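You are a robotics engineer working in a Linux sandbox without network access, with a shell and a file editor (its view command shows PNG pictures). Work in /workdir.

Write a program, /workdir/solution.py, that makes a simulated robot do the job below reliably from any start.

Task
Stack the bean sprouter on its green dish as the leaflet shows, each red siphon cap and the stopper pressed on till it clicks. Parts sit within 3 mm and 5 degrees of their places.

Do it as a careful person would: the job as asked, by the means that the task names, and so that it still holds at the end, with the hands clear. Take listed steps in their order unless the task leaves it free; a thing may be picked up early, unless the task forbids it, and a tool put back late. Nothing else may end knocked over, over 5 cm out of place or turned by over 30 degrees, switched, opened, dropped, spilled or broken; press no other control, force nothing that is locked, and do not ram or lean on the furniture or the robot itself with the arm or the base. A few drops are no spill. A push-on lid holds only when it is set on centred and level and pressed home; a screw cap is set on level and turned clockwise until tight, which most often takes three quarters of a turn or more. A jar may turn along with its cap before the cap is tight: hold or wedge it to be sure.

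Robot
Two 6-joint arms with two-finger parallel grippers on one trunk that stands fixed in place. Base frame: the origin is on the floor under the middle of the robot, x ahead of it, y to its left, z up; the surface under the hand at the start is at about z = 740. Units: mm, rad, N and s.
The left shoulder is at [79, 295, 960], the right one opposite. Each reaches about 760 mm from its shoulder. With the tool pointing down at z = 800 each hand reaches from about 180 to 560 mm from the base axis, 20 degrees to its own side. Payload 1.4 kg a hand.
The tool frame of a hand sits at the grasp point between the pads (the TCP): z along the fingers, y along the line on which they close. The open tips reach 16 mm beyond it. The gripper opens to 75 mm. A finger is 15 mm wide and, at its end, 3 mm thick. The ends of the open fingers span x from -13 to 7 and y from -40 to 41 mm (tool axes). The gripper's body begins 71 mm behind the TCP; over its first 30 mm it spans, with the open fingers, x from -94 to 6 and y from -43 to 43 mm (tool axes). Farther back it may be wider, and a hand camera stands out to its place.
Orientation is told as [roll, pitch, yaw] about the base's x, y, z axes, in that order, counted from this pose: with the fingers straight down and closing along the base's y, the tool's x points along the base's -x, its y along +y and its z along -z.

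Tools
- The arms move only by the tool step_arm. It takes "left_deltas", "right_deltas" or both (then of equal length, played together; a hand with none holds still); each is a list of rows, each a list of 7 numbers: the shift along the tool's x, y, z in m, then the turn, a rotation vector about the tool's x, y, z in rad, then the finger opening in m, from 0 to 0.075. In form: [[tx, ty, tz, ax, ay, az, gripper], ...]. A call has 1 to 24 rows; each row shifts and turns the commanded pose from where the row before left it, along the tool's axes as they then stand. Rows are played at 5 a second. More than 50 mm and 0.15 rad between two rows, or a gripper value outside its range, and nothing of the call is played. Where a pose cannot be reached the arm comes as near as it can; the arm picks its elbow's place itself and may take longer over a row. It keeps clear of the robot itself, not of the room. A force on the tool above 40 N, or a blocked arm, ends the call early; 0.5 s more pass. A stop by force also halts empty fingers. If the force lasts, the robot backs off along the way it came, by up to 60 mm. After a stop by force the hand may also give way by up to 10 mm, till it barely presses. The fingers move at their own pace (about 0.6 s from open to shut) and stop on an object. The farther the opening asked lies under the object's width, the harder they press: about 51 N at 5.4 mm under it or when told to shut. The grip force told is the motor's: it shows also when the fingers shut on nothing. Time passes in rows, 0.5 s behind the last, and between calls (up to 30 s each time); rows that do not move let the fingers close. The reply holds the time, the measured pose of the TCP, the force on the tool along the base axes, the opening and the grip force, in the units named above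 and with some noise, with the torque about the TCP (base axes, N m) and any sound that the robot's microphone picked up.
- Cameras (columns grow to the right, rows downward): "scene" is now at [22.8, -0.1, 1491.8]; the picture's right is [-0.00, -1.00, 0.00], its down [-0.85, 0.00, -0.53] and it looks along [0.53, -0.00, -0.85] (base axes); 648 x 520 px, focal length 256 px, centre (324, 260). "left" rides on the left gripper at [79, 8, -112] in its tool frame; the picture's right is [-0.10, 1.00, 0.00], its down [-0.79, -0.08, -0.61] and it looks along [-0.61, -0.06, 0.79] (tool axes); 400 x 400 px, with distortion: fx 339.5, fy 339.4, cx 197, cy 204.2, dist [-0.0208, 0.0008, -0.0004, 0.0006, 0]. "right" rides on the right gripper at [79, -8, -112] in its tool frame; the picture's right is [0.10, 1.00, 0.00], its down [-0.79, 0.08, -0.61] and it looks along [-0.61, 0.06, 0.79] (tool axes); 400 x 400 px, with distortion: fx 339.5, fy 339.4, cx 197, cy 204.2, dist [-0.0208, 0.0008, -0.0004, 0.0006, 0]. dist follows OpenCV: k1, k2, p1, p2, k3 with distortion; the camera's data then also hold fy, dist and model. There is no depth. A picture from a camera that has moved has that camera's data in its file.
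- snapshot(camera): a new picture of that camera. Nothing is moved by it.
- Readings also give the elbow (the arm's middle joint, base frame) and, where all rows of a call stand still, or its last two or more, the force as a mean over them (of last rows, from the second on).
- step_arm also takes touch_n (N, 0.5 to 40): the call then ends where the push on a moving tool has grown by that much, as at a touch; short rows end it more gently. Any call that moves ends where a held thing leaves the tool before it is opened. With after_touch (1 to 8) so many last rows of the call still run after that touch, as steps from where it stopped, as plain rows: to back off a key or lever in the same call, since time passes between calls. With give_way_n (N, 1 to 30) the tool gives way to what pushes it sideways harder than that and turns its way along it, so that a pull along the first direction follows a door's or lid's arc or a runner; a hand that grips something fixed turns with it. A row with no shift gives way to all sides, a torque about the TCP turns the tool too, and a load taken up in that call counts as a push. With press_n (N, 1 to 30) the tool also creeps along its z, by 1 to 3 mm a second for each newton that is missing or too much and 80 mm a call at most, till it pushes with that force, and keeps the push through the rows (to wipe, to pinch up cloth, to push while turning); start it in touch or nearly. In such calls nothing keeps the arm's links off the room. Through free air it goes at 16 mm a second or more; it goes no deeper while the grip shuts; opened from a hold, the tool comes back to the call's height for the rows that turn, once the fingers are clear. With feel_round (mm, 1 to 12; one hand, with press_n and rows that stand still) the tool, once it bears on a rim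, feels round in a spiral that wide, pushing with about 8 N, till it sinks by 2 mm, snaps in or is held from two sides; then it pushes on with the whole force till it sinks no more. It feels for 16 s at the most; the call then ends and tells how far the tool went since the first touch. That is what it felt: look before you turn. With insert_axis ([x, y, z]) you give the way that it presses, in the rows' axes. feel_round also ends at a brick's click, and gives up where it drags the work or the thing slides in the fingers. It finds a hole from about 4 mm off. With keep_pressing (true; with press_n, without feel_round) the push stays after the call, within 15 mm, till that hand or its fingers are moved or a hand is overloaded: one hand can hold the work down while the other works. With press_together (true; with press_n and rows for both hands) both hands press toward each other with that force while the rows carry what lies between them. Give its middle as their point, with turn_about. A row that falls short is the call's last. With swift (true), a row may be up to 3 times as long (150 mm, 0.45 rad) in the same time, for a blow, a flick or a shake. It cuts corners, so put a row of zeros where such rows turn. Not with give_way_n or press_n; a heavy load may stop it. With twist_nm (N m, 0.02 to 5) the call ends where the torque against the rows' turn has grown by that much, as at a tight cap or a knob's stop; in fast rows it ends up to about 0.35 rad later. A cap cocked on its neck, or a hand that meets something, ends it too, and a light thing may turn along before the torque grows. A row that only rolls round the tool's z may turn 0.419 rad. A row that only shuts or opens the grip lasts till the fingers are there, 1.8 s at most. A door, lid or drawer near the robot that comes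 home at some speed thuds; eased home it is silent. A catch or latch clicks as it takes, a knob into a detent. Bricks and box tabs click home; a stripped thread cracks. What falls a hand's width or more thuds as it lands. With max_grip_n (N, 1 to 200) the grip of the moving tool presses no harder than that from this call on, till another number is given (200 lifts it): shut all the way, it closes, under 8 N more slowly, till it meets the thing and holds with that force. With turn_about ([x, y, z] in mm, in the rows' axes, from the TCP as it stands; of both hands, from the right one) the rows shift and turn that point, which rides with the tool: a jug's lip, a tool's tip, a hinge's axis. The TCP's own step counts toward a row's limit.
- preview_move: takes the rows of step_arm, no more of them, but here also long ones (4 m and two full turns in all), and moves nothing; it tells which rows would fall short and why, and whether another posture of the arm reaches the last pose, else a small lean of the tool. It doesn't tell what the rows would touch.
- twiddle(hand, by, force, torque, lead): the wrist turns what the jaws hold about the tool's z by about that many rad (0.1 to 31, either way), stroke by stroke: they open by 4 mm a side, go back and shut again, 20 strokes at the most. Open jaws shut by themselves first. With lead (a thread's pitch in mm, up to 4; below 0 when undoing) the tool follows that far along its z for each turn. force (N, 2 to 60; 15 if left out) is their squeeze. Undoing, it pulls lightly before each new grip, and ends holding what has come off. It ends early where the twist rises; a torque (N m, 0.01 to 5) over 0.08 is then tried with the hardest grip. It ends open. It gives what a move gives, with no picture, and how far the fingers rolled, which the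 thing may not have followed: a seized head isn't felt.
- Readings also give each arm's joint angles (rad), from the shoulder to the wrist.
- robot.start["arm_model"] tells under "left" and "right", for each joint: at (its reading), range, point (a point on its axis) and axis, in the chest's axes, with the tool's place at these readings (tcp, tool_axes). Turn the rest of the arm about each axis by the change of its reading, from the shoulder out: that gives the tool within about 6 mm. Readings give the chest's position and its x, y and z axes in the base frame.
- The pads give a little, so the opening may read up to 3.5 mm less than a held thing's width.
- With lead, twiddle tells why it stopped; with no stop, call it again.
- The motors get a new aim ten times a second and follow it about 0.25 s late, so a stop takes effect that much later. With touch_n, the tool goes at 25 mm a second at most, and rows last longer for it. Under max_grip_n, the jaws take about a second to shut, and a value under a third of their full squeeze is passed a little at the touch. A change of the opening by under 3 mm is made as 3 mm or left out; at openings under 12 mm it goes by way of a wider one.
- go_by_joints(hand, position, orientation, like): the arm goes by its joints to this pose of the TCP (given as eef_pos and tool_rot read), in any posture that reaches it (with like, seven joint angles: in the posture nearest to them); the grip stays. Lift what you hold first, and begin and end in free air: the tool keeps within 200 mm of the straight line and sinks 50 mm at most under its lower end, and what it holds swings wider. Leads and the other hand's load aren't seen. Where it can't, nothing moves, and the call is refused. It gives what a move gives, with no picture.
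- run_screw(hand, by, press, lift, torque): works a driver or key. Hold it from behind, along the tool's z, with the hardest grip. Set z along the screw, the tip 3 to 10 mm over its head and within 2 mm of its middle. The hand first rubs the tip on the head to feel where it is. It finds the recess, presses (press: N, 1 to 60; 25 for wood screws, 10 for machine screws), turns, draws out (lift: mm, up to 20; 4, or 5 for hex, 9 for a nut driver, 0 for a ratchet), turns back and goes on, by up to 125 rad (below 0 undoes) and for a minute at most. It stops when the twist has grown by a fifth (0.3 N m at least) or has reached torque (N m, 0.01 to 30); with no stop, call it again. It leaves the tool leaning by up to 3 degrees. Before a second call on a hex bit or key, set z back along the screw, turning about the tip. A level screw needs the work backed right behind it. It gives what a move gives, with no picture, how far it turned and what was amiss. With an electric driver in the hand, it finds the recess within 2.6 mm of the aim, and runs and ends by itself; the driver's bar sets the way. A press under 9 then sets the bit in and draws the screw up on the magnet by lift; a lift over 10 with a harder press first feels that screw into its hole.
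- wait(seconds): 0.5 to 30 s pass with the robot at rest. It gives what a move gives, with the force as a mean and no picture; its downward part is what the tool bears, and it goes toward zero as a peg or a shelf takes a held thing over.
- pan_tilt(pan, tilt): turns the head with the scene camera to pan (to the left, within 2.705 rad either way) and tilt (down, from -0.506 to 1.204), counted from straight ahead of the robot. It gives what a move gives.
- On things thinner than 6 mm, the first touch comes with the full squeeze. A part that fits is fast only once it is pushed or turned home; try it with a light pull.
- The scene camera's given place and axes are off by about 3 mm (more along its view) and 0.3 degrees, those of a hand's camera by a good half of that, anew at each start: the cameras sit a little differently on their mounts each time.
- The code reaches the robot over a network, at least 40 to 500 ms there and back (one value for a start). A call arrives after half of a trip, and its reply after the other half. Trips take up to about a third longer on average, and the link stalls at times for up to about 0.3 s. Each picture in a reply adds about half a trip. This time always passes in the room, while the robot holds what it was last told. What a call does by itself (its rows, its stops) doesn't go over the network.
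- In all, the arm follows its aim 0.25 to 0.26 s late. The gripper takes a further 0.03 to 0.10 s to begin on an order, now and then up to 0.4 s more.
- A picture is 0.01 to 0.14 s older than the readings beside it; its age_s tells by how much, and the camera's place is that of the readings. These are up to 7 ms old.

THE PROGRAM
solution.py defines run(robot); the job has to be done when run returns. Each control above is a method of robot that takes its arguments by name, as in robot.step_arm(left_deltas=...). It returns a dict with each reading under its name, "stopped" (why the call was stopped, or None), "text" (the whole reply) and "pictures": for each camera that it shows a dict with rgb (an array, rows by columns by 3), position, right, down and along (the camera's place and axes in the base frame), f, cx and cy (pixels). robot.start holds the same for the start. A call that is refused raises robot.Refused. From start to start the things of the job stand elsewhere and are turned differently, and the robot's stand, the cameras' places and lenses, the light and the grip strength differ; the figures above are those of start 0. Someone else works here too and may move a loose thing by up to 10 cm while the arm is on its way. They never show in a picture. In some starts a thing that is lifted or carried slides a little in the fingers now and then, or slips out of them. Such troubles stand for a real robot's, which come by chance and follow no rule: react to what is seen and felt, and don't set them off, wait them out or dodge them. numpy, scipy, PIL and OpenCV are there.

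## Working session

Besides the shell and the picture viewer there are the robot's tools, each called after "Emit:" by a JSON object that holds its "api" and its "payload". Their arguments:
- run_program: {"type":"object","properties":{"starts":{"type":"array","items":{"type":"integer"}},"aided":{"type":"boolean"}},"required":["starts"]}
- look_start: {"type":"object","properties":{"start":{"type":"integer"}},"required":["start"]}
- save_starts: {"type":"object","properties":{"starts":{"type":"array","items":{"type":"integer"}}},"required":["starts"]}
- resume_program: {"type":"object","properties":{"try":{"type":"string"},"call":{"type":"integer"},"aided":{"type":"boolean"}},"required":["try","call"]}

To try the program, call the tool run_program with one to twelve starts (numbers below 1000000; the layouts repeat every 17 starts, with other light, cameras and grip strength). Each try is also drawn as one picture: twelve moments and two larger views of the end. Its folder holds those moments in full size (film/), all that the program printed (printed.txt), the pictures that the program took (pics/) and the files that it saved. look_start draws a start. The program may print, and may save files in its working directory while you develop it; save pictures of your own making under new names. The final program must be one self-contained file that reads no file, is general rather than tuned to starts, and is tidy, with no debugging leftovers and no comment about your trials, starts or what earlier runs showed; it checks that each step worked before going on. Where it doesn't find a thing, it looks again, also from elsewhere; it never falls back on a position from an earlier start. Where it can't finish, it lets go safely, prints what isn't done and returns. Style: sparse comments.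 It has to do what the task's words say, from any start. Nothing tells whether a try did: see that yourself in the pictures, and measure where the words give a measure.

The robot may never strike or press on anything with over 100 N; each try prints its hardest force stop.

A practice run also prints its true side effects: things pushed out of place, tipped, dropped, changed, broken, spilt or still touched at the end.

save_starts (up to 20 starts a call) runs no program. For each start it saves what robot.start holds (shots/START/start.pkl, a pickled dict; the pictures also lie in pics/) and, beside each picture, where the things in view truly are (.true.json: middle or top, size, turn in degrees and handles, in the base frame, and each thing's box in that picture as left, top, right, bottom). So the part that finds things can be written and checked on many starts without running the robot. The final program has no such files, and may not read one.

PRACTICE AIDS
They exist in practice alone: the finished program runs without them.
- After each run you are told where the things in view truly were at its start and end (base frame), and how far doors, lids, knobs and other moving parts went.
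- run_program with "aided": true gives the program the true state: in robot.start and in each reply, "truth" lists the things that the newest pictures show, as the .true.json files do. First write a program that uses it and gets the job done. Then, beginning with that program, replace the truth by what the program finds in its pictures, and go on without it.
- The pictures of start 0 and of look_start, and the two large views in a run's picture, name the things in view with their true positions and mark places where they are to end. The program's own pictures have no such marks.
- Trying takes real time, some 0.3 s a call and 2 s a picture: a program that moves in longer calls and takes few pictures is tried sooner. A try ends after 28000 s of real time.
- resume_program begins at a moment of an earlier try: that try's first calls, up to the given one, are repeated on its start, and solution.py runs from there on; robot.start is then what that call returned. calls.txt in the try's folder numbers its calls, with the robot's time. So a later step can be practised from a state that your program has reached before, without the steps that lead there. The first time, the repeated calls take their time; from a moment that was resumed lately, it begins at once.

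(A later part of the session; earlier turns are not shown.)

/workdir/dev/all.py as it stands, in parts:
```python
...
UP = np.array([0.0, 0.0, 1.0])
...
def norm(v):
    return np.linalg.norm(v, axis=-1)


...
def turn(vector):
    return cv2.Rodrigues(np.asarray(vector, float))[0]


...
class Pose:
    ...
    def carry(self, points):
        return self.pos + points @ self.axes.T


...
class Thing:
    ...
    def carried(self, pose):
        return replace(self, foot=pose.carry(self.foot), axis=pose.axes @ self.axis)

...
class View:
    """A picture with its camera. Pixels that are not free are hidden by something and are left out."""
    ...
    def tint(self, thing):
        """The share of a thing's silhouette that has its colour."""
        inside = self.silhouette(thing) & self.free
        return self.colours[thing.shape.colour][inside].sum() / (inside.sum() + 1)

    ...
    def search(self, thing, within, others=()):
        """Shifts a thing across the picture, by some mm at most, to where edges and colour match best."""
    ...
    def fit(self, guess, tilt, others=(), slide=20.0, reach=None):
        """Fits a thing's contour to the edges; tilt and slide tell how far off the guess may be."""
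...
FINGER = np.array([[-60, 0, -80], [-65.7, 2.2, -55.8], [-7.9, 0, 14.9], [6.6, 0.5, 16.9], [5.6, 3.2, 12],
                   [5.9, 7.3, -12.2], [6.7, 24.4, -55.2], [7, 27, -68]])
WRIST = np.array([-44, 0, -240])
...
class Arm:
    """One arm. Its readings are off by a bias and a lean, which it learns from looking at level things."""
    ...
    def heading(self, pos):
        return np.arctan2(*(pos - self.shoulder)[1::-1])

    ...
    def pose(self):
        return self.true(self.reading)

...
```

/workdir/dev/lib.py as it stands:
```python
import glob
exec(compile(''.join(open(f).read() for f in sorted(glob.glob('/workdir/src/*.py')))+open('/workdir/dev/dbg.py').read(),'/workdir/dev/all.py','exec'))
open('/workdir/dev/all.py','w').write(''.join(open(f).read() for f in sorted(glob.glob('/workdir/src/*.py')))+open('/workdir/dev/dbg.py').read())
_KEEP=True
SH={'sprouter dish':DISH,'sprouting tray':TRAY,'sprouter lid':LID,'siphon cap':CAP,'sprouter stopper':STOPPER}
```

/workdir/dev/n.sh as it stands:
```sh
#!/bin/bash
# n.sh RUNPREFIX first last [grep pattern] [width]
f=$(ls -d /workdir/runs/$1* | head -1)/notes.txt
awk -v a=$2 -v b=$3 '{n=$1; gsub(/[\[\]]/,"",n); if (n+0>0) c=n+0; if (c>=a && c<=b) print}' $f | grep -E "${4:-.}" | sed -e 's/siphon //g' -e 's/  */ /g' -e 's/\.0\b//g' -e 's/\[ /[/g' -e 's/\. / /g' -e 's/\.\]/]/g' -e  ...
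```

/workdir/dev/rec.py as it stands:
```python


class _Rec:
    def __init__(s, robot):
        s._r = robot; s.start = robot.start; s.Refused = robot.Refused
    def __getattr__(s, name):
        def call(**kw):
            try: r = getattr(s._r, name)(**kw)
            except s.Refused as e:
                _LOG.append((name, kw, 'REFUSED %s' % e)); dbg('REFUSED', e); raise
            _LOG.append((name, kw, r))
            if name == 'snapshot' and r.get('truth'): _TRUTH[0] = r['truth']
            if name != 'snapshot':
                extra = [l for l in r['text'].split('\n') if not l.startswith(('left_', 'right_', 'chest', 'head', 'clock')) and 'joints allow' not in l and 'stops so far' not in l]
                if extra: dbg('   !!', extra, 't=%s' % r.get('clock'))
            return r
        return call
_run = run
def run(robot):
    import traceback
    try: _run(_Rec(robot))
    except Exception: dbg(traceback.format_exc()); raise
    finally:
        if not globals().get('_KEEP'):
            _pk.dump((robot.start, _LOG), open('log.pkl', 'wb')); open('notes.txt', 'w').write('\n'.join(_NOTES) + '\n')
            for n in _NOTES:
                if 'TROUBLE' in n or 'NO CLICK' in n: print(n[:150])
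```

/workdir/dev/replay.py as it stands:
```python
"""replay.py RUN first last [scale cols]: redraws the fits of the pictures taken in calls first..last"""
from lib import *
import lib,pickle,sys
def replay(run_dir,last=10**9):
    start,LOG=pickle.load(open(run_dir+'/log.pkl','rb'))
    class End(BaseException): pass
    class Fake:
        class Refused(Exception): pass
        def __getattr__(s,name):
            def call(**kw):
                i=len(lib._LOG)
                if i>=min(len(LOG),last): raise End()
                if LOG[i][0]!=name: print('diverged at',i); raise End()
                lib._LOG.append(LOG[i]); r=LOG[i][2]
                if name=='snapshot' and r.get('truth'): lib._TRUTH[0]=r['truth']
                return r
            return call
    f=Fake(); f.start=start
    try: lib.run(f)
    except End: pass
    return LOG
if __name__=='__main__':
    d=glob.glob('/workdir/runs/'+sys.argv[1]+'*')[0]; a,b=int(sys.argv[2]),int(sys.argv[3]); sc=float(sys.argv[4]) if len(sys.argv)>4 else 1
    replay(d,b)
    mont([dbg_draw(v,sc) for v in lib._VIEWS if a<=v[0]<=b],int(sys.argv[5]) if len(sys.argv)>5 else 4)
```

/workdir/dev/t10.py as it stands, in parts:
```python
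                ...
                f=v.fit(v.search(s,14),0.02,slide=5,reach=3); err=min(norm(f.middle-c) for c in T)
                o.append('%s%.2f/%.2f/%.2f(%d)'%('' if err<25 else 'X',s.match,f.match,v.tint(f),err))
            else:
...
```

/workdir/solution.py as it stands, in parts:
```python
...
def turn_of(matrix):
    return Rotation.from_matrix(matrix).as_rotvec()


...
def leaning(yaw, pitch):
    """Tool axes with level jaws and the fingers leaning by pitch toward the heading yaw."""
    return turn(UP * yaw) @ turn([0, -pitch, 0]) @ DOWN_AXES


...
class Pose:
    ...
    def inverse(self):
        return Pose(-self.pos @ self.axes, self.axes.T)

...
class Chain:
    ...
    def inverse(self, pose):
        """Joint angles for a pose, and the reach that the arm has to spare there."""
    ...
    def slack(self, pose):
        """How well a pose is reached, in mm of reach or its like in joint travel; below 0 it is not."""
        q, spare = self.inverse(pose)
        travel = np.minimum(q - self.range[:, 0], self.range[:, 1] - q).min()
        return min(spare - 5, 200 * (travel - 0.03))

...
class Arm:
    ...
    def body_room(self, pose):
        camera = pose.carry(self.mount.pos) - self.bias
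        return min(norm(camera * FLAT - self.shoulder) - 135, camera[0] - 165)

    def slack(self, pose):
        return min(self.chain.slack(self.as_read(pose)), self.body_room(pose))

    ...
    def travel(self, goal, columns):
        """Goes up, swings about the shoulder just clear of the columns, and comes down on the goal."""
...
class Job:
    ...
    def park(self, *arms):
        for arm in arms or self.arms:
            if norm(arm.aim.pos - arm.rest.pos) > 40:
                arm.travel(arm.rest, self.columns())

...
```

Emit:
{"api": "run_program", "payload": {"starts": [43,44,45,46,47,48,49,50,51,55], "aided": true}}

```text
start 43: the program ran to its end; ended at 670 s after 356 calls; force stops 0; side effects: none; picture: runs/016_start43/film.png
truly, at the start (base frame, mm): sprouter dish middle [489.0, 106.0, 760.0], turned -76.0 degrees; sprouting tray middle [323.0, 291.0, 762.0], turned 85.0 degrees; sprouting tray middle [553.0, 305.0, 762.0], turned 72.0 degrees; sprouting tray middle [546.0, -150.0, 762.0], turned 92.0 degrees; sprouter lid middle [354.0, -188.0, 753.0], turned -68.0 degrees; siphon cap middle [486.0, -4.0, 751.0], turned -173.0 degrees; siphon cap middle [412.0, -44.0, 751.0], turned 140.0 degrees; siphon cap middle [356.0, -23.0, 751.0], turned -114.0 degrees; sprouter stopper middle [276.0, -68.0, 752.0], turned 7.0 degrees; squeezer strainer middle [340.0, -350.0, 754.0], turned -90.0 degrees; squeezer cover middle [530.0, -360.0, 777.0], turned -90.0 degrees; lemon cone middle [310.0, -460.0, 765.0], turned -90.0 degrees; squeezer jug middle [430.0, -470.0, 774.0], turned -90.0 degrees; bean sprouter leaflet middle [759.0, 99.0, 873.0], turned -93.0 degrees
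truly, at the end (base frame, mm): sprouter dish middle [451.0, 60.0, 760.0], turned -77.0 degrees; sprouting tray middle [452.0, 61.0, 795.0], turned 64.0 degrees; sprouting tray middle [452.0, 61.0, 832.0], turned 49.0 degrees; sprouting tray middle [451.0, 60.0, 869.0], turned 105.0 degrees; sprouter lid middle [451.0, 60.0, 897.0], turned -45.0 degrees; sprouter stopper middle [451.0, 60.0, 912.0], turned 37.0 degrees; lemon cone middle [310.0, -460.0, 765.0], turned -90.0 degrees; lime cone middle [310.0, -550.0, 757.0], turned -90.0 degrees; squeezer strainer middle [340.0, -350.0, 754.0], turned -90.0 degrees; squeezer jug middle [430.0, -470.0, 774.0], turned -90.0 degrees; squeezer cover middle [530.0, -360.0, 777.0], turned -90.0 degrees

start 44: the program ran to its end; ended at 597 s after 346 calls; force stops 0; side effects: none; picture: runs/016_start44/film.png
truly, at the start (base frame, mm): sprouter dish middle [606.0, 71.0, 760.0], turned 157.0 degrees; sprouting tray middle [407.0, 368.0, 762.0], turned 171.0 degrees; sprouting tray middle [644.0, 333.0, 762.0], turned 136.0 degrees; sprouting tray middle [651.0, -122.0, 762.0], turned -107.0 degrees; sprouter lid middle [438.0, -135.0, 753.0], turned 82.0 degrees; siphon cap middle [522.0, 428.0, 751.0], turned -168.0 degrees; siphon cap middle [468.0, 108.0, 751.0], turned -65.0 degrees; siphon cap middle [424.0, 109.0, 751.0], turned 37.0 degrees; sprouter stopper middle [378.0, 19.0, 752.0], turned 142.0 degrees; squeezer strainer middle [440.0, -300.0, 754.0], turned -90.0 degrees; lemon cone middle [410.0, -410.0, 765.0], turned -90.0 degrees
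truly, at the end (base frame, mm): sprouter dish middle [511.0, 10.0, 760.0], turned 147.0 degrees; sprouting tray middle [512.0, 10.0, 795.0], turned 137.0 degrees; sprouting tray middle [512.0, 9.0, 832.0], turned 71.0 degrees; sprouting tray middle [513.0, 9.0, 869.0], turned -86.0 degrees; sprouter lid middle [513.0, 9.0, 897.0], turned 93.0 degrees; sprouter stopper middle [513.0, 9.0, 912.0], turned 129.0 degrees; lemon cone middle [410.0, -410.0, 765.0], turned -90.0 degrees; lime cone middle [410.0, -500.0, 757.0], turned -90.0 degrees; squeezer strainer middle [440.0, -300.0, 754.0], turned -90.0 degrees; squeezer jug middle [530.0, -420.0, 774.0], turned -90.0 degrees

start 45: the program ran to its end; ended at 628 s after 366 calls; force stops 0; side effects: none; picture: runs/016_start45/film.png
truly, at the start (base frame, mm): sprouter dish middle [577.0, -44.0, 760.0], turned 87.0 degrees; sprouting tray middle [423.0, 158.0, 762.0], turned -65.0 degrees; sprouting tray middle [617.0, 203.0, 762.0], turned 96.0 degrees; sprouting tray middle [642.0, -232.0, 762.0], turned 8.0 degrees; sprouter lid middle [383.0, -271.0, 753.0], turned -155.0 degrees; siphon cap middle [393.0, -58.0, 751.0], turned 103.0 degrees; siphon cap middle [319.0, -41.0, 751.0], turned -16.0 degrees; siphon cap middle [400.0, 22.0, 751.0], turned 48.0 degrees; sprouter stopper middle [533.0, -227.0, 752.0], turned -67.0 degrees; squeezer strainer middle [390.0, -450.0, 754.0], turned -90.0 degrees
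truly, at the end (base frame, mm): sprouter dish middle [501.0, -21.0, 760.0], turned 109.0 degrees; sprouting tray middle [503.0, -21.0, 795.0], turned -70.0 degrees; sprouting tray middle [502.0, -21.0, 832.0], turned 68.0 degrees; sprouting tray middle [500.0, -21.0, 869.0], turned 68.0 degrees; sprouter lid middle [499.0, -21.0, 897.0], turned -129.0 degrees; sprouter stopper middle [499.0, -21.0, 912.0], turned -43.0 degrees; lemon cone middle [360.0, -560.0, 765.0], turned -90.0 degrees; squeezer strainer middle [390.0, -450.0, 754.0], turned -90.0 degrees; lime cone middle [360.0, -650.0, 757.0], turned -90.0 degrees; squeezer jug middle [480.0, -570.0, 774.0], turned -90.0 degrees; squeezer cover middle [580.0, -460.0, 777.0], turned -90.0 degrees

start 46: the program ran to its end; ended at 646 s after 368 calls; force stops 0; side effects: none; picture: runs/016_start46/film.png
truly, at the start (base frame, mm): sprouter dish middle [625.0, 6.0, 760.0], turned -6.0 degrees; sprouting tray middle [455.0, 205.0, 762.0], turned -137.0 degrees; sprouting tray middle [670.0, 194.0, 762.0], turned 77.0 degrees; sprouting tray middle [662.0, -285.0, 762.0], turned -43.0 degrees; sprouter lid middle [462.0, -306.0, 753.0], turned -17.0 degrees; siphon cap middle [467.0, -192.0, 751.0], turned -169.0 degrees; siphon cap middle [403.0, -137.0, 751.0], turned 124.0 degrees; siphon cap middle [510.0, -117.0, 751.0], turned 154.0 degrees; sprouter stopper middle [469.0, 40.0, 752.0], turned 61.0 degrees; squeezer strainer middle [440.0, -450.0, 754.0], turned -90.0 degrees
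truly, at the end (base frame, mm): sprouter dish middle [454.0, -2.0, 760.0], turned -43.0 degrees; sprouting tray middle [453.0, -2.0, 795.0], turned -154.0 degrees; sprouting tray middle [451.0, -1.0, 869.0], turned 31.0 degrees; sprouting tray middle [452.0, -1.0, 832.0], turned 2.0 degrees; sprouter lid middle [451.0, -1.0, 897.0], turned 20.0 degrees; sprouter stopper middle [451.0, -1.0, 913.0], turned 56.0 degrees; lemon cone middle [410.0, -560.0, 765.0], turned -90.0 degrees; squeezer strainer middle [440.0, -450.0, 754.0], turned -90.0 degrees; lime cone middle [410.0, -650.0, 757.0], turned -90.0 degrees; squeezer jug middle [530.0, -570.0, 774.0], turned -90.0 degrees; squeezer cover middle [630.0, -460.0, 777.0], turned -90.0 degrees
[347] NO CLICK

start 47: the program ran to its end; ended at 471 s after 256 calls; force stops 0; side effects: none; picture: runs/016_start47/film.png
truly, at the start (base frame, mm): sprouter dish middle [481.0, 45.0, 760.0], turned -91.0 degrees; sprouting tray middle [375.0, 243.0, 762.0], turned -87.0 degrees; sprouting tray middle [563.0, 257.0, 762.0], turned -71.0 degrees; sprouting tray middle [574.0, -180.0, 762.0], turned -177.0 degrees; sprouter lid middle [368.0, -157.0, 753.0], turned -161.0 degrees; siphon cap middle [268.0, 27.0, 751.0], turned 149.0 degrees; siphon cap middle [619.0, 96.0, 751.0], turned -31.0 degrees; siphon cap middle [316.0, 139.0, 751.0], turned 77.0 degrees; sprouter stopper middle [586.0, -18.0, 752.0], turned 117.0 degrees; squeezer strainer middle [340.0, -350.0, 754.0], turned -90.0 degrees; squeezer cover middle [530.0, -360.0, 777.0], turned -90.0 degrees; lemon cone middle [310.0, -460.0, 765.0], turned -90.0 degrees; squeezer jug middle [430.0, -470.0, 774.0], turned -90.0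 degrees
truly, at the end (base frame, mm): sprouter dish middle [378.0, 15.0, 760.0], turned -94.0 degrees; sprouting tray middle [379.0, 16.0, 795.0], turned -108.0 degrees; sprouting tray middle [380.0, 16.0, 832.0], turned -99.0 degrees; sprouting tray middle [380.0, 16.0, 869.0], turned -137.0 degrees; sprouter lid middle [368.0, -157.0, 753.0], turned -161.0 degrees; siphon cap middle [268.0, 27.0, 751.0], turned 149.0 degrees; sprouter stopper middle [436.0, 139.0, 752.0], turned 138.0 degrees; lemon cone middle [310.0, -460.0, 765.0], turned -90.0 degrees; lime cone middle [310.0, -550.0, 757.0], turned -90.0 degrees; squeezer jug middle [430.0, -470.0, 774.0], turned -90.0 degrees; squeezer strainer middle [340.0, -350.0, 754.0], turned -90.0 degrees; squeezer cover middle [530.0, -360.0, 777.0], turned -90.0 degrees
Not done: siphon cap, lid, stopper - gave up
[160] TROUBLE the siphon cap is not where it was
[248] TROUBLE the left arm stopped: out of reach
[252] TROUBLE the left arm stopped: out of reach
[256] TROUBLE the left arm stopped: out of reach

start 48: the program ran to its end; ended at 730 s after 387 calls; force stops 0; side effects: none; picture: runs/016_start48/film.png
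truly, at the start (base frame, mm): sprouter dish middle [510.0, 20.0, 760.0], turned -90.0 degrees; sprouting tray middle [376.0, 226.0, 762.0], turned -88.0 degrees; sprouting tray middle [570.0, 205.0, 762.0], turned -90.0 degrees; sprouting tray middle [626.0, -164.0, 762.0], turned 111.0 degrees; sprouter lid middle [383.0, -254.0, 753.0], turned 174.0 degrees; siphon cap middle [588.0, 326.0, 751.0], turned -147.0 degrees; siphon cap middle [409.0, 66.0, 751.0], turned 120.0 degrees; siphon cap middle [665.0, 63.0, 751.0], turned -84.0 degrees; sprouter stopper middle [409.0, -63.0, 752.0], turned 47.0 degrees; squeezer strainer middle [390.0, -400.0, 754.0], turned -90.0 degrees; lemon cone middle [360.0, -510.0, 765.0], turned -90.0 degrees; squeezer cover middle [580.0, -410.0, 777.0], turned -90.0 degrees
truly, at the end (base frame, mm): sprouter dish middle [430.0, 26.0, 760.0], turned -98.0 degrees; sprouting tray middle [429.0, 26.0, 795.0], turned -103.0 degrees; sprouting tray middle [428.0, 25.0, 832.0], turned -107.0 degrees; sprouting tray middle [427.0, 25.0, 869.0], turned 148.0 degrees; sprouter lid middle [426.0, 25.0, 897.0], turned -154.0 degrees; sprouter stopper middle [426.0, 24.0, 913.0], turned 58.0 degrees; lemon cone middle [360.0, -510.0, 765.0], turned -90.0 degrees; squeezer strainer middle [390.0, -400.0, 754.0], turned -90.0 degrees; lime cone middle [360.0, -600.0, 757.0], turned -90.0 degrees; squeezer jug middle [480.0, -520.0, 774.0], turned -90.0 degrees; squeezer cover middle [580.0, -410.0, 777.0], turned -90.0 degrees
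[7] TROUBLE the stopper is not where it was
[366] NO CLICK

start 49: the program ran to its end; ended at 224 s after 105 calls; force stops 0; side effects: none; picture: runs/016_start49/film.png
truly, at the start (base frame, mm): sprouter dish middle [541.0, -96.0, 760.0], turned -176.0 degrees; sprouting tray middle [438.0, 152.0, 762.0], turned 179.0 degrees; sprouting tray middle [621.0, 137.0, 762.0], turned 96.0 degrees; sprouting tray middle [658.0, -318.0, 762.0], turned -60.0 degrees; sprouter lid middle [452.0, -349.0, 753.0], turned 102.0 degrees; siphon cap middle [405.0, -171.0, 751.0], turned 78.0 degrees; siphon cap middle [403.0, 4.0, 751.0], turned -105.0 degrees; siphon cap middle [490.0, 41.0, 751.0], turned -60.0 degrees; sprouter stopper middle [435.0, -72.0, 752.0], turned -93.0 degrees; squeezer strainer middle [440.0, -500.0, 754.0], turned -90.0 degrees; lemon cone middle [410.0, -610.0, 765.0], turned -90.0 degrees
truly, at the end (base frame, mm): sprouter dish middle [437.0, -55.0, 760.0], turned -159.0 degrees; sprouting tray middle [438.0, 152.0, 762.0], turned 179.0 degrees; sprouting tray middle [658.0, -318.0, 762.0], turned -60.0 degrees; sprouter lid middle [452.0, -349.0, 753.0], turned 102.0 degrees; siphon cap middle [405.0, -171.0, 751.0], turned 78.0 degrees; siphon cap middle [445.0, -221.0, 751.0], turned -133.0 degrees; siphon cap middle [490.0, 41.0, 751.0], turned -60.0 degrees; sprouter stopper middle [504.0, -197.0, 752.0], turned -81.0 degrees; lemon cone middle [410.0, -610.0, 765.0], turned -90.0 degrees; squeezer strainer middle [440.0, -500.0, 754.0], turned -90.0 degrees; lime cone middle [410.0, -700.0, 757.0], turned -90.0 degrees; squeezer jug middle [530.0, -620.0, 774.0], turned -90.0 degrees; bean sprouter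 leaflet middle [833.0, 8.0, 873.0], turned -98.0 degrees; squeezer cover middle [630.0, -510.0, 777.0], turned -90.0 degrees
Not done: tray, siphon cap, tray, siphon cap, tray, siphon cap, lid, stopper - gave up
[71] TROUBLE the dish is not where it was
[99] TROUBLE the dish is not where it was
[105] TROUBLE the dish is not where it was

start 50: the program ran to its end; ended at 241 s after 123 calls; force stops 0; side effects: sprouter tray1 is still touched; picture: runs/016_start50/film.png
truly, at the start (base frame, mm): sprouter dish middle [517.0, 22.0, 760.0], turned -91.0 degrees; sprouting tray middle [375.0, 214.0, 762.0], turned -41.0 degrees; sprouting tray middle [627.0, 220.0, 762.0], turned -29.0 degrees; sprouting tray middle [616.0, -273.0, 762.0], turned -169.0 degrees; sprouter lid middle [409.0, -223.0, 753.0], turned 175.0 degrees; siphon cap middle [556.0, -148.0, 751.0], turned 48.0 degrees; siphon cap middle [392.0, -2.0, 751.0], turned -144.0 degrees; siphon cap middle [604.0, -99.0, 751.0], turned 70.0 degrees; sprouter stopper middle [501.0, 144.0, 752.0], turned 105.0 degrees; squeezer strainer middle [390.0, -400.0, 754.0], turned -90.0 degrees; lemon cone middle [360.0, -510.0, 765.0], turned -90.0 degrees; squeezer cover middle [580.0, -410.0, 777.0], turned -90.0 degrees
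truly, at the end (base frame, mm): sprouter dish middle [434.0, -1.0, 760.0], turned -106.0 degrees; sprouting tray middle [433.0, -1.0, 805.0], turned -58.0 degrees; sprouting tray middle [627.0, 220.0, 762.0], turned -29.0 degrees; sprouting tray middle [616.0, -273.0, 762.0], turned -169.0 degrees; sprouter lid middle [409.0, -223.0, 753.0], turned 175.0 degrees; siphon cap middle [556.0, -148.0, 751.0], turned 48.0 degrees; siphon cap middle [446.0, -128.0, 751.0], turned -157.0 degrees; siphon cap middle [498.0, -163.0, 751.0], turned 68.0 degrees; sprouter stopper middle [501.0, 144.0, 752.0], turned 105.0 degrees; squeezer strainer middle [390.0, -400.0, 754.0], turned -90.0 degrees; bean sprouter leaflet middle [856.0, 53.0, 873.0], turned -90.0 degrees; squeezer cover middle [580.0, -410.0, 777.0], turned -90.0 degrees; lemon cone middle [360.0, -510.0, 765.0], turned -90.0 degrees
Not done: tray, siphon cap, tray, siphon cap, tray, siphon cap, lid, stopper - the tray does not go in
[123] TROUBLE the tray does not go in

start 51: the program ran to its end; ended at 706 s after 376 calls; force stops 0; side effects: none; picture: runs/016_start51/film.png
truly, at the start (base frame, mm): sprouter dish middle [596.0, 84.0, 760.0], turned -179.0 degrees; sprouting tray middle [404.0, 274.0, 762.0], turned -109.0 degrees; sprouting tray middle [645.0, 252.0, 762.0], turned 70.0 degrees; sprouting tray middle [594.0, -196.0, 762.0], turned 13.0 degrees; sprouter lid middle [401.0, -212.0, 753.0], turned 124.0 degrees; siphon cap middle [436.0, 153.0, 751.0], turned -67.0 degrees; siphon cap middle [364.0, 121.0, 751.0], turned 53.0 degrees; siphon cap middle [503.0, -50.0, 751.0], turned 4.0 degrees; sprouter stopper middle [456.0, 87.0, 752.0], turned 174.0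 degrees; squeezer strainer middle [390.0, -400.0, 754.0], turned -90.0 degrees; squeezer cover middle [580.0, -410.0, 777.0], turned -90.0 degrees; lemon cone middle [360.0, -510.0, 765.0], turned -90.0 degrees
truly, at the end (base frame, mm): sprouter dish middle [440.0, -17.0, 760.0], turned 147.0 degrees; sprouting tray middle [439.0, -18.0, 795.0], turned -139.0 degrees; sprouting tray middle [437.0, -19.0, 869.0], turned 8.0 degrees; sprouting tray middle [438.0, -19.0, 832.0], turned 43.0 degrees; sprouter lid middle [437.0, -19.0, 897.0], turned 146.0 degrees; sprouter stopper middle [437.0, -19.0, 912.0], turned -138.0 degrees; lemon cone middle [360.0, -510.0, 765.0], turned -90.0 degrees; lime cone middle [360.0, -600.0, 757.0], turned -90.0 degrees; squeezer strainer middle [390.0, -400.0, 754.0], turned -90.0 degrees; squeezer jug middle [480.0, -520.0, 774.0], turned -90.0 degrees; squeezer cover middle [580.0, -410.0, 777.0], turned -90.0 degrees

start 55: the program ran to its end; ended at 690 s after 389 calls; force stops 0; side effects: none; picture: runs/016_start55/film.png
truly, at the start (base frame, mm): sprouter dish middle [636.0, 54.0, 760.0], turned 86.0 degrees; sprouting tray middle [441.0, 295.0, 762.0], turned 139.0 degrees; sprouting tray middle [655.0, 274.0, 762.0], turned -123.0 degrees; sprouting tray middle [675.0, -137.0, 762.0], turned 14.0 degrees; sprouter lid middle [493.0, -154.0, 753.0], turned 172.0 degrees; siphon cap middle [410.0, 13.0, 751.0], turned -157.0 degrees; siphon cap middle [438.0, 129.0, 751.0], turned 142.0 degrees; siphon cap middle [390.0, 81.0, 751.0], turned -114.0 degrees; sprouter stopper middle [474.0, 12.0, 752.0], turned -110.0 degrees; squeezer strainer middle [440.0, -350.0, 754.0], turned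 -90.0 degrees; lemon cone middle [410.0, -460.0, 765.0], turned -90.0 degrees; squeezer cover middle [630.0, -360.0, 777.0], turned -90.0 degrees
truly, at the end (base frame, mm): sprouter dish middle [484.0, 3.0, 760.0], turned 49.0 degrees; sprouting tray middle [484.0, 3.0, 795.0], turned 108.0 degrees; sprouting tray middle [483.0, 4.0, 832.0], turned -168.0 degrees; sprouting tray middle [482.0, 4.0, 869.0], turned 58.0 degrees; sprouter lid middle [481.0, 4.0, 897.0], turned -171.0 degrees; sprouter stopper middle [481.0, 4.0, 912.0], turned -110.0 degrees; lemon cone middle [410.0, -460.0, 765.0], turned -90.0 degrees; lime cone middle [410.0, -550.0, 757.0], turned -90.0 degrees; squeezer strainer middle [440.0, -350.0, 754.0], turned -90.0 degrees; squeezer jug middle [530.0, -470.0, 774.0], turned -90.0 degrees
[8] TROUBLE the siphon cap is not where it was
```

```bash
cd /workdir; for s in 43 44 45 46 48 51 55; do echo == $s; dev/n.sh 016_start$s 300 500 'PICK|press|shear|lowered' 150 | sed -n '/PICK stopper/,$p' | awk '/shear/{n++; l=$0; if(n==1)print; next}{print}END{print n, l}'; done; echo; grep -h press runs/016*/notes.txt | awk '{print $3,$NF}' | sort | uniq -c
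```

```text
== 43
[304] PICK stopper [276 -66 740] m0.99 left [0 15] 0.42
[335] lowered [0.3 -1.1 1.3]
[336] press 20 [-4.4 1.1 0.8] [-0.1 0.8 0] False
[337] press 24 [-5.8 2.1 -0.9] [-0.4 0.9 -1.1] True
[338] shear [3.4 2.8 -0] 0.89 0.52 lag [1.5 -0.3 3.9] | dish 451 60 740 t0 ; stopper 454 62 900 t0
6 [348] shear [0.6 1 0] 0.93 0.54 lag [6 3.8 4.8] | dish 451 60 740 t0 ; stopper 451 60 901 t1
== 44
[308] PICK stopper [382 12 740] m0.99 left [20 35] 2.61
[335] lowered [0.5 -0.9 0.5]
[336] press 20 [3.2 -1.8 2.7] [0.5 1.5 0.5] False
[337] press 24 [8.4 -5.1 4.6] [-0.7 0.1 -0.9] True
[338] shear [7.7 0.9 -0] 0.82 0.63 lag [3.9 -3 8.2] | dish 511 10 740 t0 ; stopper 514 8 900 t1
1 [338] shear [7.7 0.9 -0] 0.82 0.63 lag [3.9 -3 8.2] | dish 511 10 740 t0 ; stopper 514 8 900 t1
== 45
[323] PICK stopper [536 -226 740] m0.97 right [0 30] 1.63
[349] lowered [-0.7 0.7 0.4]
[350] press 20 [7.5 4.4 4.4] [0.3 -1.3 0.8] False
[351] press 24 [7.3 4.8 3.3] [0.5 -2.1 -0.5] True
[352] shear [2.3 1.7 0] 0.88 0.63 lag [4.7 0.6 7.6] | dish 501 -21 740 t0 ; stopper 505 -18 900 t1
4 [358] shear [1 0.2 0] 0.86 0.65 lag [6.5 3.8 8] | dish 501 -21 740 t0 ; stopper 502 -19 901 t1
== 46
[311] PICK stopper [538 -174 740] m0.98 right [0 25] 1.00
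[344] lowered [0.8 0.9 2.4]
[345] press 20 [-5.4 -3.7 0.7] [-1.2 1.7 0.3] False
[346] press 24 [-5.9 -5 -0.5] [-1.5 2.1 0.3] False
[347] press 29 [4.6 3.1 3.8] [-0.1 0.5 0.4] False
[348] shear [4.3 -0.3 0] 0.92 0.58 lag [3.1 2.8 7.1] | dish 454 -2 740 t0 ; stopper 457 -2 903 t0
7 [360] shear [0.2 0.4 -0] 0.88 0.58 lag [9.4 4.8 7.3] | dish 454 -2 740 t0 ; stopper 452 -1 903 t1
== 48
[333] PICK stopper [456 -102 740] m0.99 right [0 25] 0.95
[363] lowered [0.6 2.2 1.8]
[364] press 20 [-4.4 -4.3 -0.5] [0.2 -1.6 -0.3] False
[365] press 24 [-3 -3 -0.9] [-0.1 -1.6 0.2] False
[366] press 29 [3.6 3.1 2] [0.7 -2.8 0.2] False
[367] shear [2.1 0.4 -0] 0.90 0.71 lag [4.1 0.3 7.5] | dish 430 26 740 t0 ; stopper 430 27 901 t0
7 [379] shear [0.6 -0.3 -0] 0.91 0.75 lag [9 2.7 7.7] | dish 430 26 740 t0 ; stopper 428 26 901 t1
== 51
[319] PICK stopper [458 90 740] m0.99 left [-60 40] 4.83
[350] lowered [1.6 -1.2 0.3]
[351] press 20 [2.9 -2.3 3.6] [-0.6 -0.6 0.4] False
[352] press 24 [-3.1 2.4 -0.7] [-0.8 -0.1 -1.3] True
[353] shear [4.9 1.1 0] 0.89 0.74 lag [4 -4.1 7.8] | dish 440 -17 740 t0 ; stopper 443 -18 900 t2
8 [367] shear [1.3 1.2 0] 0.91 0.54 lag [10.3 0.3 9] | dish 440 -17 740 t0 ; stopper 437 -18 901 t2
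== 55
[338] PICK stopper [476 178 740] m0.99 left [0 30] 1.58
[363] lowered [0.4 -0.2 -0.2]
[364] press 20 [6.3 -5 3.8] [-0.6 0.9 0.2] False
[365] press 24 [-5.9 3.8 -1] [0.2 2.4 -1.7] True
[366] shear [3.2 -0 0] 0.87 0.77 lag [4.4 -0.5 6.4] | dish 485 3 740 t0 ; stopper 487 2 900 t1
8 [380] shear [1.3 1.6 0] 0.88 0.74 lag [9.5 1.7 8] | dish 484 3 740 t0 ; stopper 483 3 901 t1

      7 20 False
     23 20 True
      2 24 False
      5 24 True
      2 29 False
```

```bash
cd /workdir && dev/n.sh 016_start47 0 260 'site|PUT|down|TROU|reach' 200 | head -14; dev/n.sh 016_start47 150 165 'PICK|seen' 200;  dev/n.sh 016_start47 240 248 'PICK|seen' 200; echo; dev/n.sh 016_start49 66 106 'PICK|seen|TROU|reg' 150; echo; dev/n.sh 016_start50 85 104 'held|off|lowered|sees' 200
```

```text
[3] site 2.87 [376 8 740]
[13] PUT dish [376 8 740] m0.00
[16] down at [2.8 0.8 3.6] lag [-2.9 8.4 10.6]
[22] site 2.65 [382.4 18.8 740] stopper [596 -16 740] m0.97
[32] PUT stopper [436 140 740] m0.00
[35] down at [0.1 3.9 0.7] lag [0.6 1.1 7.7]
[41] site 1.14 [382.3 18.6 740]
[160] TROUBLE the cap is not where it was
[248] !! ["left hand out of reach, approached as far as the arm can: row 23 (row 23: the arm would meet the robot's body; short by 9 mm and 0.035 rad)"] t=443.3
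[248] TROUBLE the left arm stopped: out of reach
[252] !! ["left hand out of reach, approached as far as the arm can: row 23 (row 23: the arm would meet the robot's body; short by 7 mm and 0.017 rad)"] t=456.5
[252] TROUBLE the left arm stopped: out of reach
[256] !! ["left hand out of reach, approached as far as the arm can: row 23 (row 23: the arm would meet the robot's body; short by 12 mm and 0.035 rad)"] t=470.6
[256] TROUBLE the left arm stopped: out of reach
[155] PICK cap [624 100 740] m0.86 left [0 35] 2.64
[158] seen cap [629.1 103.1 739] tilt[0.1 -0.2] m0.89 cap 619 96 740 t0
[160] seen None 
[163] PICK cap [590 144 740] m0.89 left [0 25] 1.06
[247] PICK cap [274 28 740] m0.89 left [0 50] 7.32

[71] TROUBLE the dish is not where it was
[74] PICK dish [542.4 -38.5 740] m0.97 right [-20 20] 0.81
[77] seen dish [534 -40.5 739.7] tilt[0 -0.6] m0.92 dish 532 -44 740 t0
[79] seen dish [534.3 -41.6 740.1] tilt[0.3 -0.7] m0.91 dish 532 -44 740 t0
[99] TROUBLE the dish is not where it was
[105] TROUBLE the dish is not where it was

[85] held tray [0.9 -64.6 31.7] tilt[-16.4 1.7] m0.90 moved 4.44 2.33 4.00
[88] watcher sees dish [434.8 -5.2 739.3] tilt[0.1 0.1] m0.89
[90] held tray [2.9 -64.7 31.1] tilt[-18.3 2.3] m0.87 moved 1.42 2.02 3.40
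[91] off [-5.8 11 23.5] tray [428.6 6.8 796.7] tilt[1.1 -1] m0.85 under [0.1 -0.1 0] 0.77 lag [0.4 2.5 -2.5] | dish 434 -1 740 t0 ; tray 430 10 793 t2
[93] off [3.2 5.1 19.7] tray [437.5 0.9 792.9] tilt[-0.6 -0.3] m0.80 under [0.2 -0.1 -0.1] 0.85 lag [1.8 2.3 0.8] | dish 434 -1 740 t0 ; tray 436 3 791 t1
[95] off [-0.2 1.2 16] tray [434.1 -3 789.2] tilt[-0.5 -0.3] m0.78 under [0.1 -0 -0.3] 0.72 lag [1.2 2.2 0.9] | dish 434 -1 740 t0 ; tray 432 -1 788 t1
[97] off [-0.6 1.5 12.2] tray [433.7 -2.6 785.4] tilt[-0.2 -0.4] m0.80 under [0 0 -0.2] 0.71 lag [0.4 3.1 -0.1] | dish 434 -1 740 t0 ; tray 432 -1 784 t1
[99] off [-0.8 1.7 10.7] tray [433.6 -2.4 783.9] tilt[-0.1 -0.4] m0.81 under [0.1 -0 -0.2] 0.73 lag [-0.4 4.3 -0.7] | dish 434 -1 740 t0 ; tray 432 -1 783 t1
[101] off [-1 0.5 10.5] tray [433.4 -3.6 783.7] tilt[-0.1 -0.5] m0.79 under [0.1 0 -0.4] 0.71 lag [-0.8 4.1 -0.9] | dish 434 -1 740 t0 ; tray 431 -2 782 t1
[103] off [3 -0.4 3.3] tray [437.4 -4.6 776.5] tilt[-0.5 0.4] m0.95 under [0.3 0.1 0.8] 0.90 lag [2.4 3.3 8.3] | dish 434 -1 740 t0 ; tray 435 -2 776 t1
[103] lowered [3 -0.4 3.3]
```

```bash
cd /workdir && dev/n.sh 016_start50 104 125 'off|lowered' 200; cd dev; python3 replay.py 016_start49 99 99 1.5 1; cp ../m0.png ../m1.png;  python3 replay.py 016_start50 101 103 1.5 2; python3 -c "
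import cv2,numpy as np
a=cv2.imread('/workdir/m1.png'); b=cv2.imread('/workdir/m0.png'); cv2.imwrite('/workdir/m0.png',np.hstack([a,b[:,100:500],b[:,700:1100]])[:450])"; cd ..; grep -h moved runs/016*/notes.txt | awk '{m=$(NF-2); a=$(NF-1); if (m>2.5||a>2.5) print}' | wc -l; for d in runs/016*; do echo -n "${d: -2}: "; grep moved $d/notes.txt | awk '{m=$(NF-2); a=$(NF-1); if (m>2.5||a>2.5) printf "%s%s %.0f/%.0f %s  ", $1,substr($3,1,3),m,a,$(NF-4)}'; echo; done
```

```text
[105] off [0.4 1.4 9.7] tray [434.8 -2.8 782.9] tilt[0.4 -0.5] m0.79 under [0.1 0 -0.1] 0.77 lag [-1.6 1.9 -7.4] | dish 434 -1 740 t0 ; tray 433 -1 782 t1
[107] off [2 0.1 13.7] tray [436.4 -4.1 786.9] tilt[-0.4 -0.1] m0.79 under [0.2 -0 -0.3] 0.79 lag [0.1 1.6 -4.3] | dish 434 -1 740 t0 ; tray 434 -2 786 t1
[109] off [0.8 1 11.4] tray [435.2 -3.2 784.6] tilt[-0.3 -0.3] m0.80 under [0.3 -0 -0.1] 0.80 lag [-0.1 2.3 -5.2] | dish 434 -1 740 t0 ; tray 433 -1 783 t1
[111] off [0.8 1.2 11.3] tray [435.2 -3 784.5] tilt[-0.2 -0.4] m0.79 under [0.2 0.2 0.1] 0.78 lag [0.5 2.9 -4.9] | dish 434 -1 740 t0 ; tray 433 -1 783 t1
[113] off [0.3 0.2 11.1] tray [434.6 -3.9 784.3] tilt[-0.3 -0.3] m0.80 under [0.2 0.1 -0.2] 0.72 lag [0.7 2.9 -4.9] | dish 434 -1 740 t0 ; tray 432 -2 783 t1
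[115] off [2.3 -1.9 5.6] tray [436.7 -6.1 778.8] tilt[-1.2 0.4] m0.93 under [0.5 0.1 0.9] 0.91 lag [2.1 0.9 6.9] | dish 434 -1 740 t0 ; tray 434 -4 777 t1
[115] lowered [2.3 -1.9 5.6]
[117] off [-0.2 -0 11.4] tray [434.1 -4.2 784.6] tilt[-0.2 -0.4] m0.82 under [0.2 0 -0.3] 0.76 lag [-1.5 2.2 -8.3] | dish 434 -1 740 t0 ; tray 432 -2 784 t1
[119] off [-0.1 -0.2 11.9] tray [434.3 -4.4 785.1] tilt[-0.2 -0.4] m0.82 under [0.3 0.1 -0.3] 0.77 lag [-1.9 1.4 -7.1] | dish 434 -1 740 t0 ; tray 432 -3 784 t1
[122] off [3.7 -0.9 4.1] tray [438.1 -5.1 777.3] tilt[-1 0.4] m0.95 under [0.7 -0 0.9] 0.89 lag [1.1 0.5 7] | dish 434 -1 740 t0 ; tray 435 -3 776 t1
[122] lowered [3.7 -0.9 4.1]
45
43: [14]sip 6/1 m0.98  [65]tra 3/2 m0.86  [132]tra 3/1 m0.95  [137]tra 3/2 m0.85  [215]tra 7/2 m0.95  [250]sip 4/0 m0.88  [284]lid 3/0 m0.96  
44: [17]dis 6/1 m0.91  [48]tra 4/1 m0.98  [131]tra 4/2 m0.93  [204]tra 5/2 m0.78  
45: [15]dis 5/2 m0.80  [43]tra 4/2 m0.90  [48]tra 3/1 m0.90  [115]tra 3/2 m0.90  [191]tra 3/1 m0.91  
46: [136]tra 3/0 m0.80  [173]sip 3/1 m0.86  [213]tra 9/1 m0.77  [288]lid 3/0 m0.96  
47: [13]dis 4/0 m0.79  [60]tra 3/1 m0.89  [132]tra 3/2 m0.89  [213]tra 5/1 m0.92  
48: [22]sip 4/1 m0.98  [42]dis 3/1 m0.79  [71]tra 3/1 m0.97  [109]sip 3/1 m0.83  [146]tra 3/1 m0.97  [151]tra 3/2 m0.83  [182]sip 4/1 m0.96  [222]tra 6/1 m0.95  [272]sip 4/1 m0.89  
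49: [59]dis 3/1 m0.75  [87]dis 3/1 m0.78  
50: [57]sip 4/1 m0.96  [85]tra 4/2 m0.90  
51: [62]tra 3/1 m0.93  [208]tra 8/1 m0.68  [252]sip 3/1 m0.94  
55: [43]dis 4/1 m0.74  [71]tra 1/3 m0.87  [161]tra 4/1 m0.82  [234]tra 4/0 m0.71  [315]lid 3/0 m0.96  
```

View /workdir/m0.png

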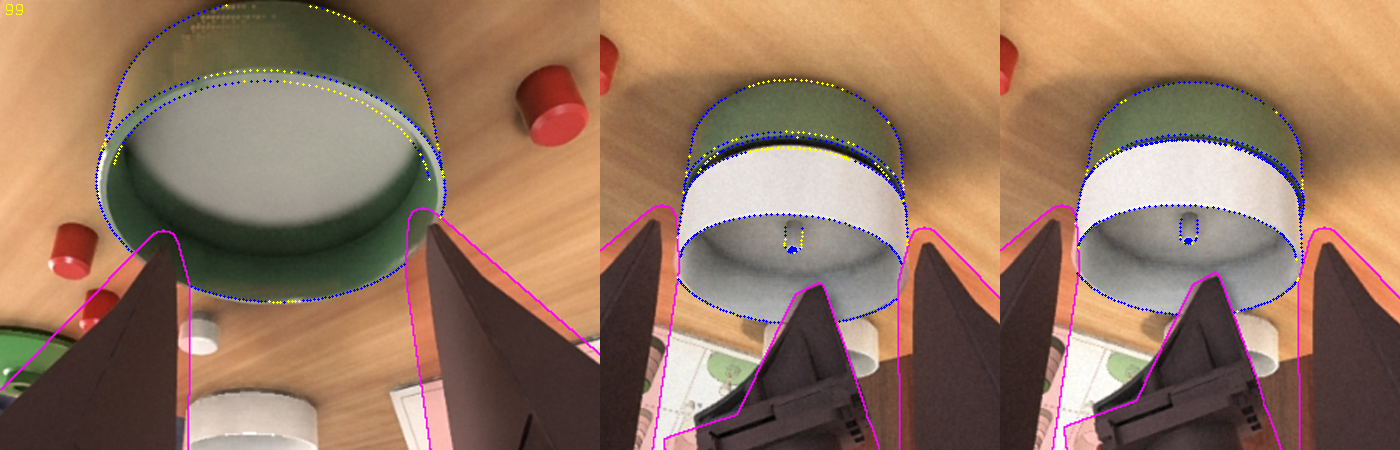

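```bash
cd /workdir/dev && nproc && cat > t16.py <<'E'
from replay import *
import lib,sys
from multiprocessing import Pool
def job(d):
    R=[];H=[]
    def locate(self,guess,within,tilt,others=()):
        t=self.fit(self.search(guess,within,others),tilt,others); ti=self.tint(t); R.append((d[-2:],len(lib._LOG),t.shape.name,t.match,ti))
        return t if t.match>.45 and ti>.4 else None
    View.locate=locate
    oc=Arm.check_held
    def ch(self,w,o=()):
        b=self.held; v=oc(self,w,o); dd=turn(-UP*self.heading(self.pose.pos))@self.pose.axes@(self.held.foot-b.foot)
        tip=(self.held.carried(self.pose).axis@(self.pose.carry(FINGER)-self.held.carried(self.pose).foot).T).min()
        H.append((d[-2:],len(lib._LOG),b.shape.name,w,dd,tip,self.side,np.degrees(np.arcsin(-self.held.axis[0])))); return v
    Arm.check_held=ch
    replay(d); return R,H
if __name__=='__main__':
    out=Pool(4,maxtasksperchild=1).map(job,sorted(glob.glob('/workdir/runs/016*')),1)
    R=sum((o[0] for o in out),[]); H=sum((o[1] for o in out),[])
    for n in ('dish','tray','lid','siphon cap','stopper'):
        r=[x for x in R if x[2]==n]; print(n,len(r),'low match',[(x[0],x[1],'%.2f/%.2f'%x[3:]) for x in sorted(r,key=lambda x:x[3])[:5]],'\n   low tint',[(x[0],x[1],'%.2f/%.2f'%x[3:]) for x in sorted(r,key=lambda x:x[4])[:5]])
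        h=[x for x in H if x[2]==n and x[3]==8]; a=np.array([x[4] for x in h]); print('   first',a.mean(0),a.std(0),'tips',np.sort([x[5] for x in h]))
        h=[x for x in H if x[2]==n and x[3]!=8 and norm(x[4])>2]; print('   later',[(x[0],x[1],x[4]) for x in h])
E
python3 t16.py 2>&1 | grep -v 'Not done' | sed -e "s/array//g; s/'//g; s/  */ /g"
```

```text
2
dish 52 low match [(49, 71, 0.15/0.37), (50, 28, 0.53/0.55), (50, 69, 0.55/0.70), (45, 27, 0.57/0.64), (50, 30, 0.58/0.52)] 
 low tint [(49, 71, 0.15/0.37), (49, 105, 0.76/0.38), (49, 99, 0.78/0.38), (43, 27, 0.96/0.51), (50, 30, 0.58/0.52)]
 first [-0.2 -0.1 1.3] [2.8 1.3 1.1] tips [10.5 10.5 10.6 10.6 11.1 11.3 12.3 12.3 12.8 12.8 13.7]
 later []
tray 410 low match [(45, 242, 0.48/0.87), (45, 255, 0.48/0.86), (45, 248, 0.49/0.87), (45, 194, 0.51/0.90), (45, 245, 0.52/0.87)] 
 low tint [(45, 255, 0.48/0.86), (45, 239, 0.55/0.86), (45, 242, 0.48/0.87), (45, 245, 0.52/0.87), (46, 139, 0.88/0.87)]
 first [-0.1 -0.1 2.2] [3.3 1.8 0.7] tips [12.6 12.6 12.8 13.4 13.6 13.6 13.8 13.8 13.8 13.8 14.1 14.1 14.2 14.3 14.5 14.8 14.9 14.9 15. 15.3 15.5 15.9 15.9 16. 16.8]
 later [(43, 137, ([ 2.1, -0.8, -2.1])), (45, 48, ([ 2.4, -0.7, -1.9])), (46, 69, ([ 2.1, -0.8, -1.9])), (48, 151, ([ 2.1, -0.9, -2. ])), (50, 90, ([-2.2, -0.1, 0.1])), (55, 76, ([-2. , -0. , 0.8]))]
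lid 90 low match [(43, 293, 0.75/0.75), (43, 291, 0.77/0.75), (43, 289, 0.78/0.74), (46, 294, 0.78/0.81), (44, 296, 0.78/0.81)] 
 low tint [(43, 296, 0.88/0.73), (43, 289, 0.78/0.74), (43, 291, 0.77/0.75), (43, 293, 0.75/0.75), (43, 300, 0.96/0.75)]
 first [ 0.5 -0.4 0.6] [0.7 1.9 0.5] tips [13.2 13.6 13.7 14. 14.1 14.3 14.9]
 later []
siphon cap 85 low match [(47, 160, 0.00/0.00), (55, 8, 0.05/0.00), (51, 280, 0.76/0.83), (51, 123, 0.77/0.85), (46, 195, 0.78/0.84)] 
 low tint [(47, 160, 0.00/0.00), (55, 8, 0.05/0.00), (46, 271, 0.81/0.81), (45, 285, 0.87/0.82), (51, 280, 0.76/0.83)]
 first [-0.4 -0.2 0.2] [1.3 2. 0.8] tips [-0.5 0.2 2.3 2.8 3.1 3.2 4.1 4.2 4.5 4.5 4.6 4.7 4.8 4.8 4.9 5.1 5.1 5.2 5.3 5.4 5.4 5.5 5.6 6. 6.1 6.1 6.2 6.7 7.3]
 later []
stopper 31 low match [(48, 7, 0.01/0.00), (51, 372, 0.82/0.81), (44, 342, 0.85/0.85), (48, 383, 0.87/0.90), (46, 364, 0.88/0.88)] 
 low tint [(48, 7, 0.01/0.00), (51, 372, 0.82/0.81), (44, 342, 0.85/0.85), (55, 385, 0.91/0.86), (45, 362, 0.92/0.87)]
 first [ 0.1 -0. 0.4] [1.1 1.3 0.6] tips [ 9.1 9.2 9.2 9.7 10.6 10.6 10.9 11.1 11.8 11.9 12.4]
 later []
```

```bash
cd /workdir && cat > dev/x1.py <<'E'

def run(robot):
    job = Job(robot); job.park(); arm = job.arms[0]; arm.opening = 45
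    pos = np.array([430., 170, 900]); arm.travel(Pose(pos, leaning(arm.heading(pos), 0.25)), [])
    rng = np.random.default_rng(0); out = []
    while len(out) < 500:
        pos = rng.uniform([230, -200, 760], [420, 450, 1000])
        pose = Pose(pos, leaning(arm.heading(pos) + np.radians(rng.uniform(-100, 100) * (rng.random() < .7)), np.radians(rng.uniform(-38, 50))))
        if arm.chain.slack(pose) < 2 or not -50 < arm.body_room(pose) < 130: continue
        c = arm.command
        r = robot._r.preview_move(left_deltas=[[float(x) for x in (*c.inverse().carry(pose.pos) / 1000, *turn_of(c.axes.T @ pose.axes), 0.045)]])
        out.append((pose.pos, pose.axes, r['text']))
    _pk.dump(out, open('probe.pkl', 'wb'))
E
cat src/*.py dev/dbg.py dev/x1.py dev/rec.py > solution.py
```

```text
(no output)
```

Emit:
{"api": "run_program", "payload": {"starts": [23], "aided": true}}

```text
start 23: the program ran to its end; ended at 82 s after 505 calls; force stops 0; side effects: none; picture: runs/017_start23/film.png
truly, at the start (base frame, mm): sprouter dish middle [503.0, 38.0, 760.0], turned -2.0 degrees; sprouting tray middle [311.0, 301.0, 762.0], turned -11.0 degrees; sprouting tray middle [515.0, 353.0, 762.0], turned -31.0 degrees; sprouting tray middle [559.0, -176.0, 762.0], turned 108.0 degrees; sprouter lid middle [354.0, -175.0, 753.0], turned 31.0 degrees; siphon cap middle [330.0, 38.0, 751.0], turned -86.0 degrees; siphon cap middle [622.0, 151.0, 751.0], turned 18.0 degrees; siphon cap middle [289.0, 122.0, 751.0], turned -21.0 degrees; sprouter stopper middle [407.0, 139.0, 752.0], turned 153.0 degrees; squeezer strainer middle [340.0, -350.0, 754.0], turned -90.0 degrees; squeezer cover middle [530.0, -360.0, 777.0], turned -90.0 degrees
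truly, at the end (base frame, mm): sprouter dish middle [503.0, 38.0, 760.0], turned -2.0 degrees; sprouting tray middle [311.0, 301.0, 762.0], turned -11.0 degrees; sprouting tray middle [515.0, 353.0, 762.0], turned -31.0 degrees; sprouting tray middle [559.0, -176.0, 762.0], turned 108.0 degrees; sprouter lid middle [354.0, -175.0, 753.0], turned 31.0 degrees; siphon cap middle [330.0, 38.0, 751.0], turned -86.0 degrees; siphon cap middle [622.0, 151.0, 751.0], turned 18.0 degrees; siphon cap middle [289.0, 122.0, 751.0], turned -21.0 degrees; sprouter stopper middle [407.0, 139.0, 752.0], turned 153.0 degrees; lemon cone middle [310.0, -460.0, 765.0], turned -90.0 degrees; lime cone middle [310.0, -550.0, 757.0], turned -90.0 degrees; squeezer jug middle [430.0, -470.0, 774.0], turned -90.0 degrees; squeezer strainer middle [340.0, -350.0, 754.0], turned -90.0 degrees; squeezer cover middle [530.0, -360.0, 777.0], turned -90.0 degrees; bean sprouter leaflet middle [812.0, 51.0, 873.0], turned -90.0 degrees
```

```bash
cd /workdir/dev && cat > t17.py <<'E'
from lib import *
import pickle,re,collections
P=pickle.load(open(glob.glob('../runs/017*/probe.pkl')[0],'rb'))
print(collections.Counter(re.sub(r'[-\d.]+','#',p[2])[:110] for p in P).most_common(8))
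im=np.full((500,1200,3),255,np.uint8)
for pos,ax,t in P:
    p=Pose(pos,ax); cam=p.carry(np.array([79,8,-112.])); w=p.carry(WRIST); bad="body" in t; oth='short' in t and not bad
    col=(0,0,255) if bad else (255,0,0) if oth else (0,180,0)
    cv2.circle(im,(int(500-cam[1]*.8)-100,int(450-cam[0])),3,col,-1)
    cv2.circle(im,(int(500-w[1]*.8)+350,int(450-w[0])),3,col,-1)
    if abs(cam[1])<200: cv2.circle(im,(int(850+cam[0]),int(1230-cam[2])),3,col,-1)
for x in (100,150,200,250): cv2.line(im,(0,450-x),(880,450-x),(0,0,0)); cv2.line(im,(850+x,0),(850+x,500),(0,0,0))
for y in (0,300): cv2.line(im,(int(400-.8*y),0),(int(400-.8*y),500),(0,0,0)); cv2.line(im,(int(850-.8*y),0),(int(850-.8*y),500),(0,0,0))
cv2.imwrite('../m0.png',im)
E
python3 t17.py
```

```text
[('every row is in reach', 482), ("left hand would fall short: row # (row #: the arm would meet the robot's body; short by # mm and # rad; no cle", 17), ("left hand would fall short: row # (row #: the arm would meet the robot's body; short by # mm and # rad; anothe", 1)]
```

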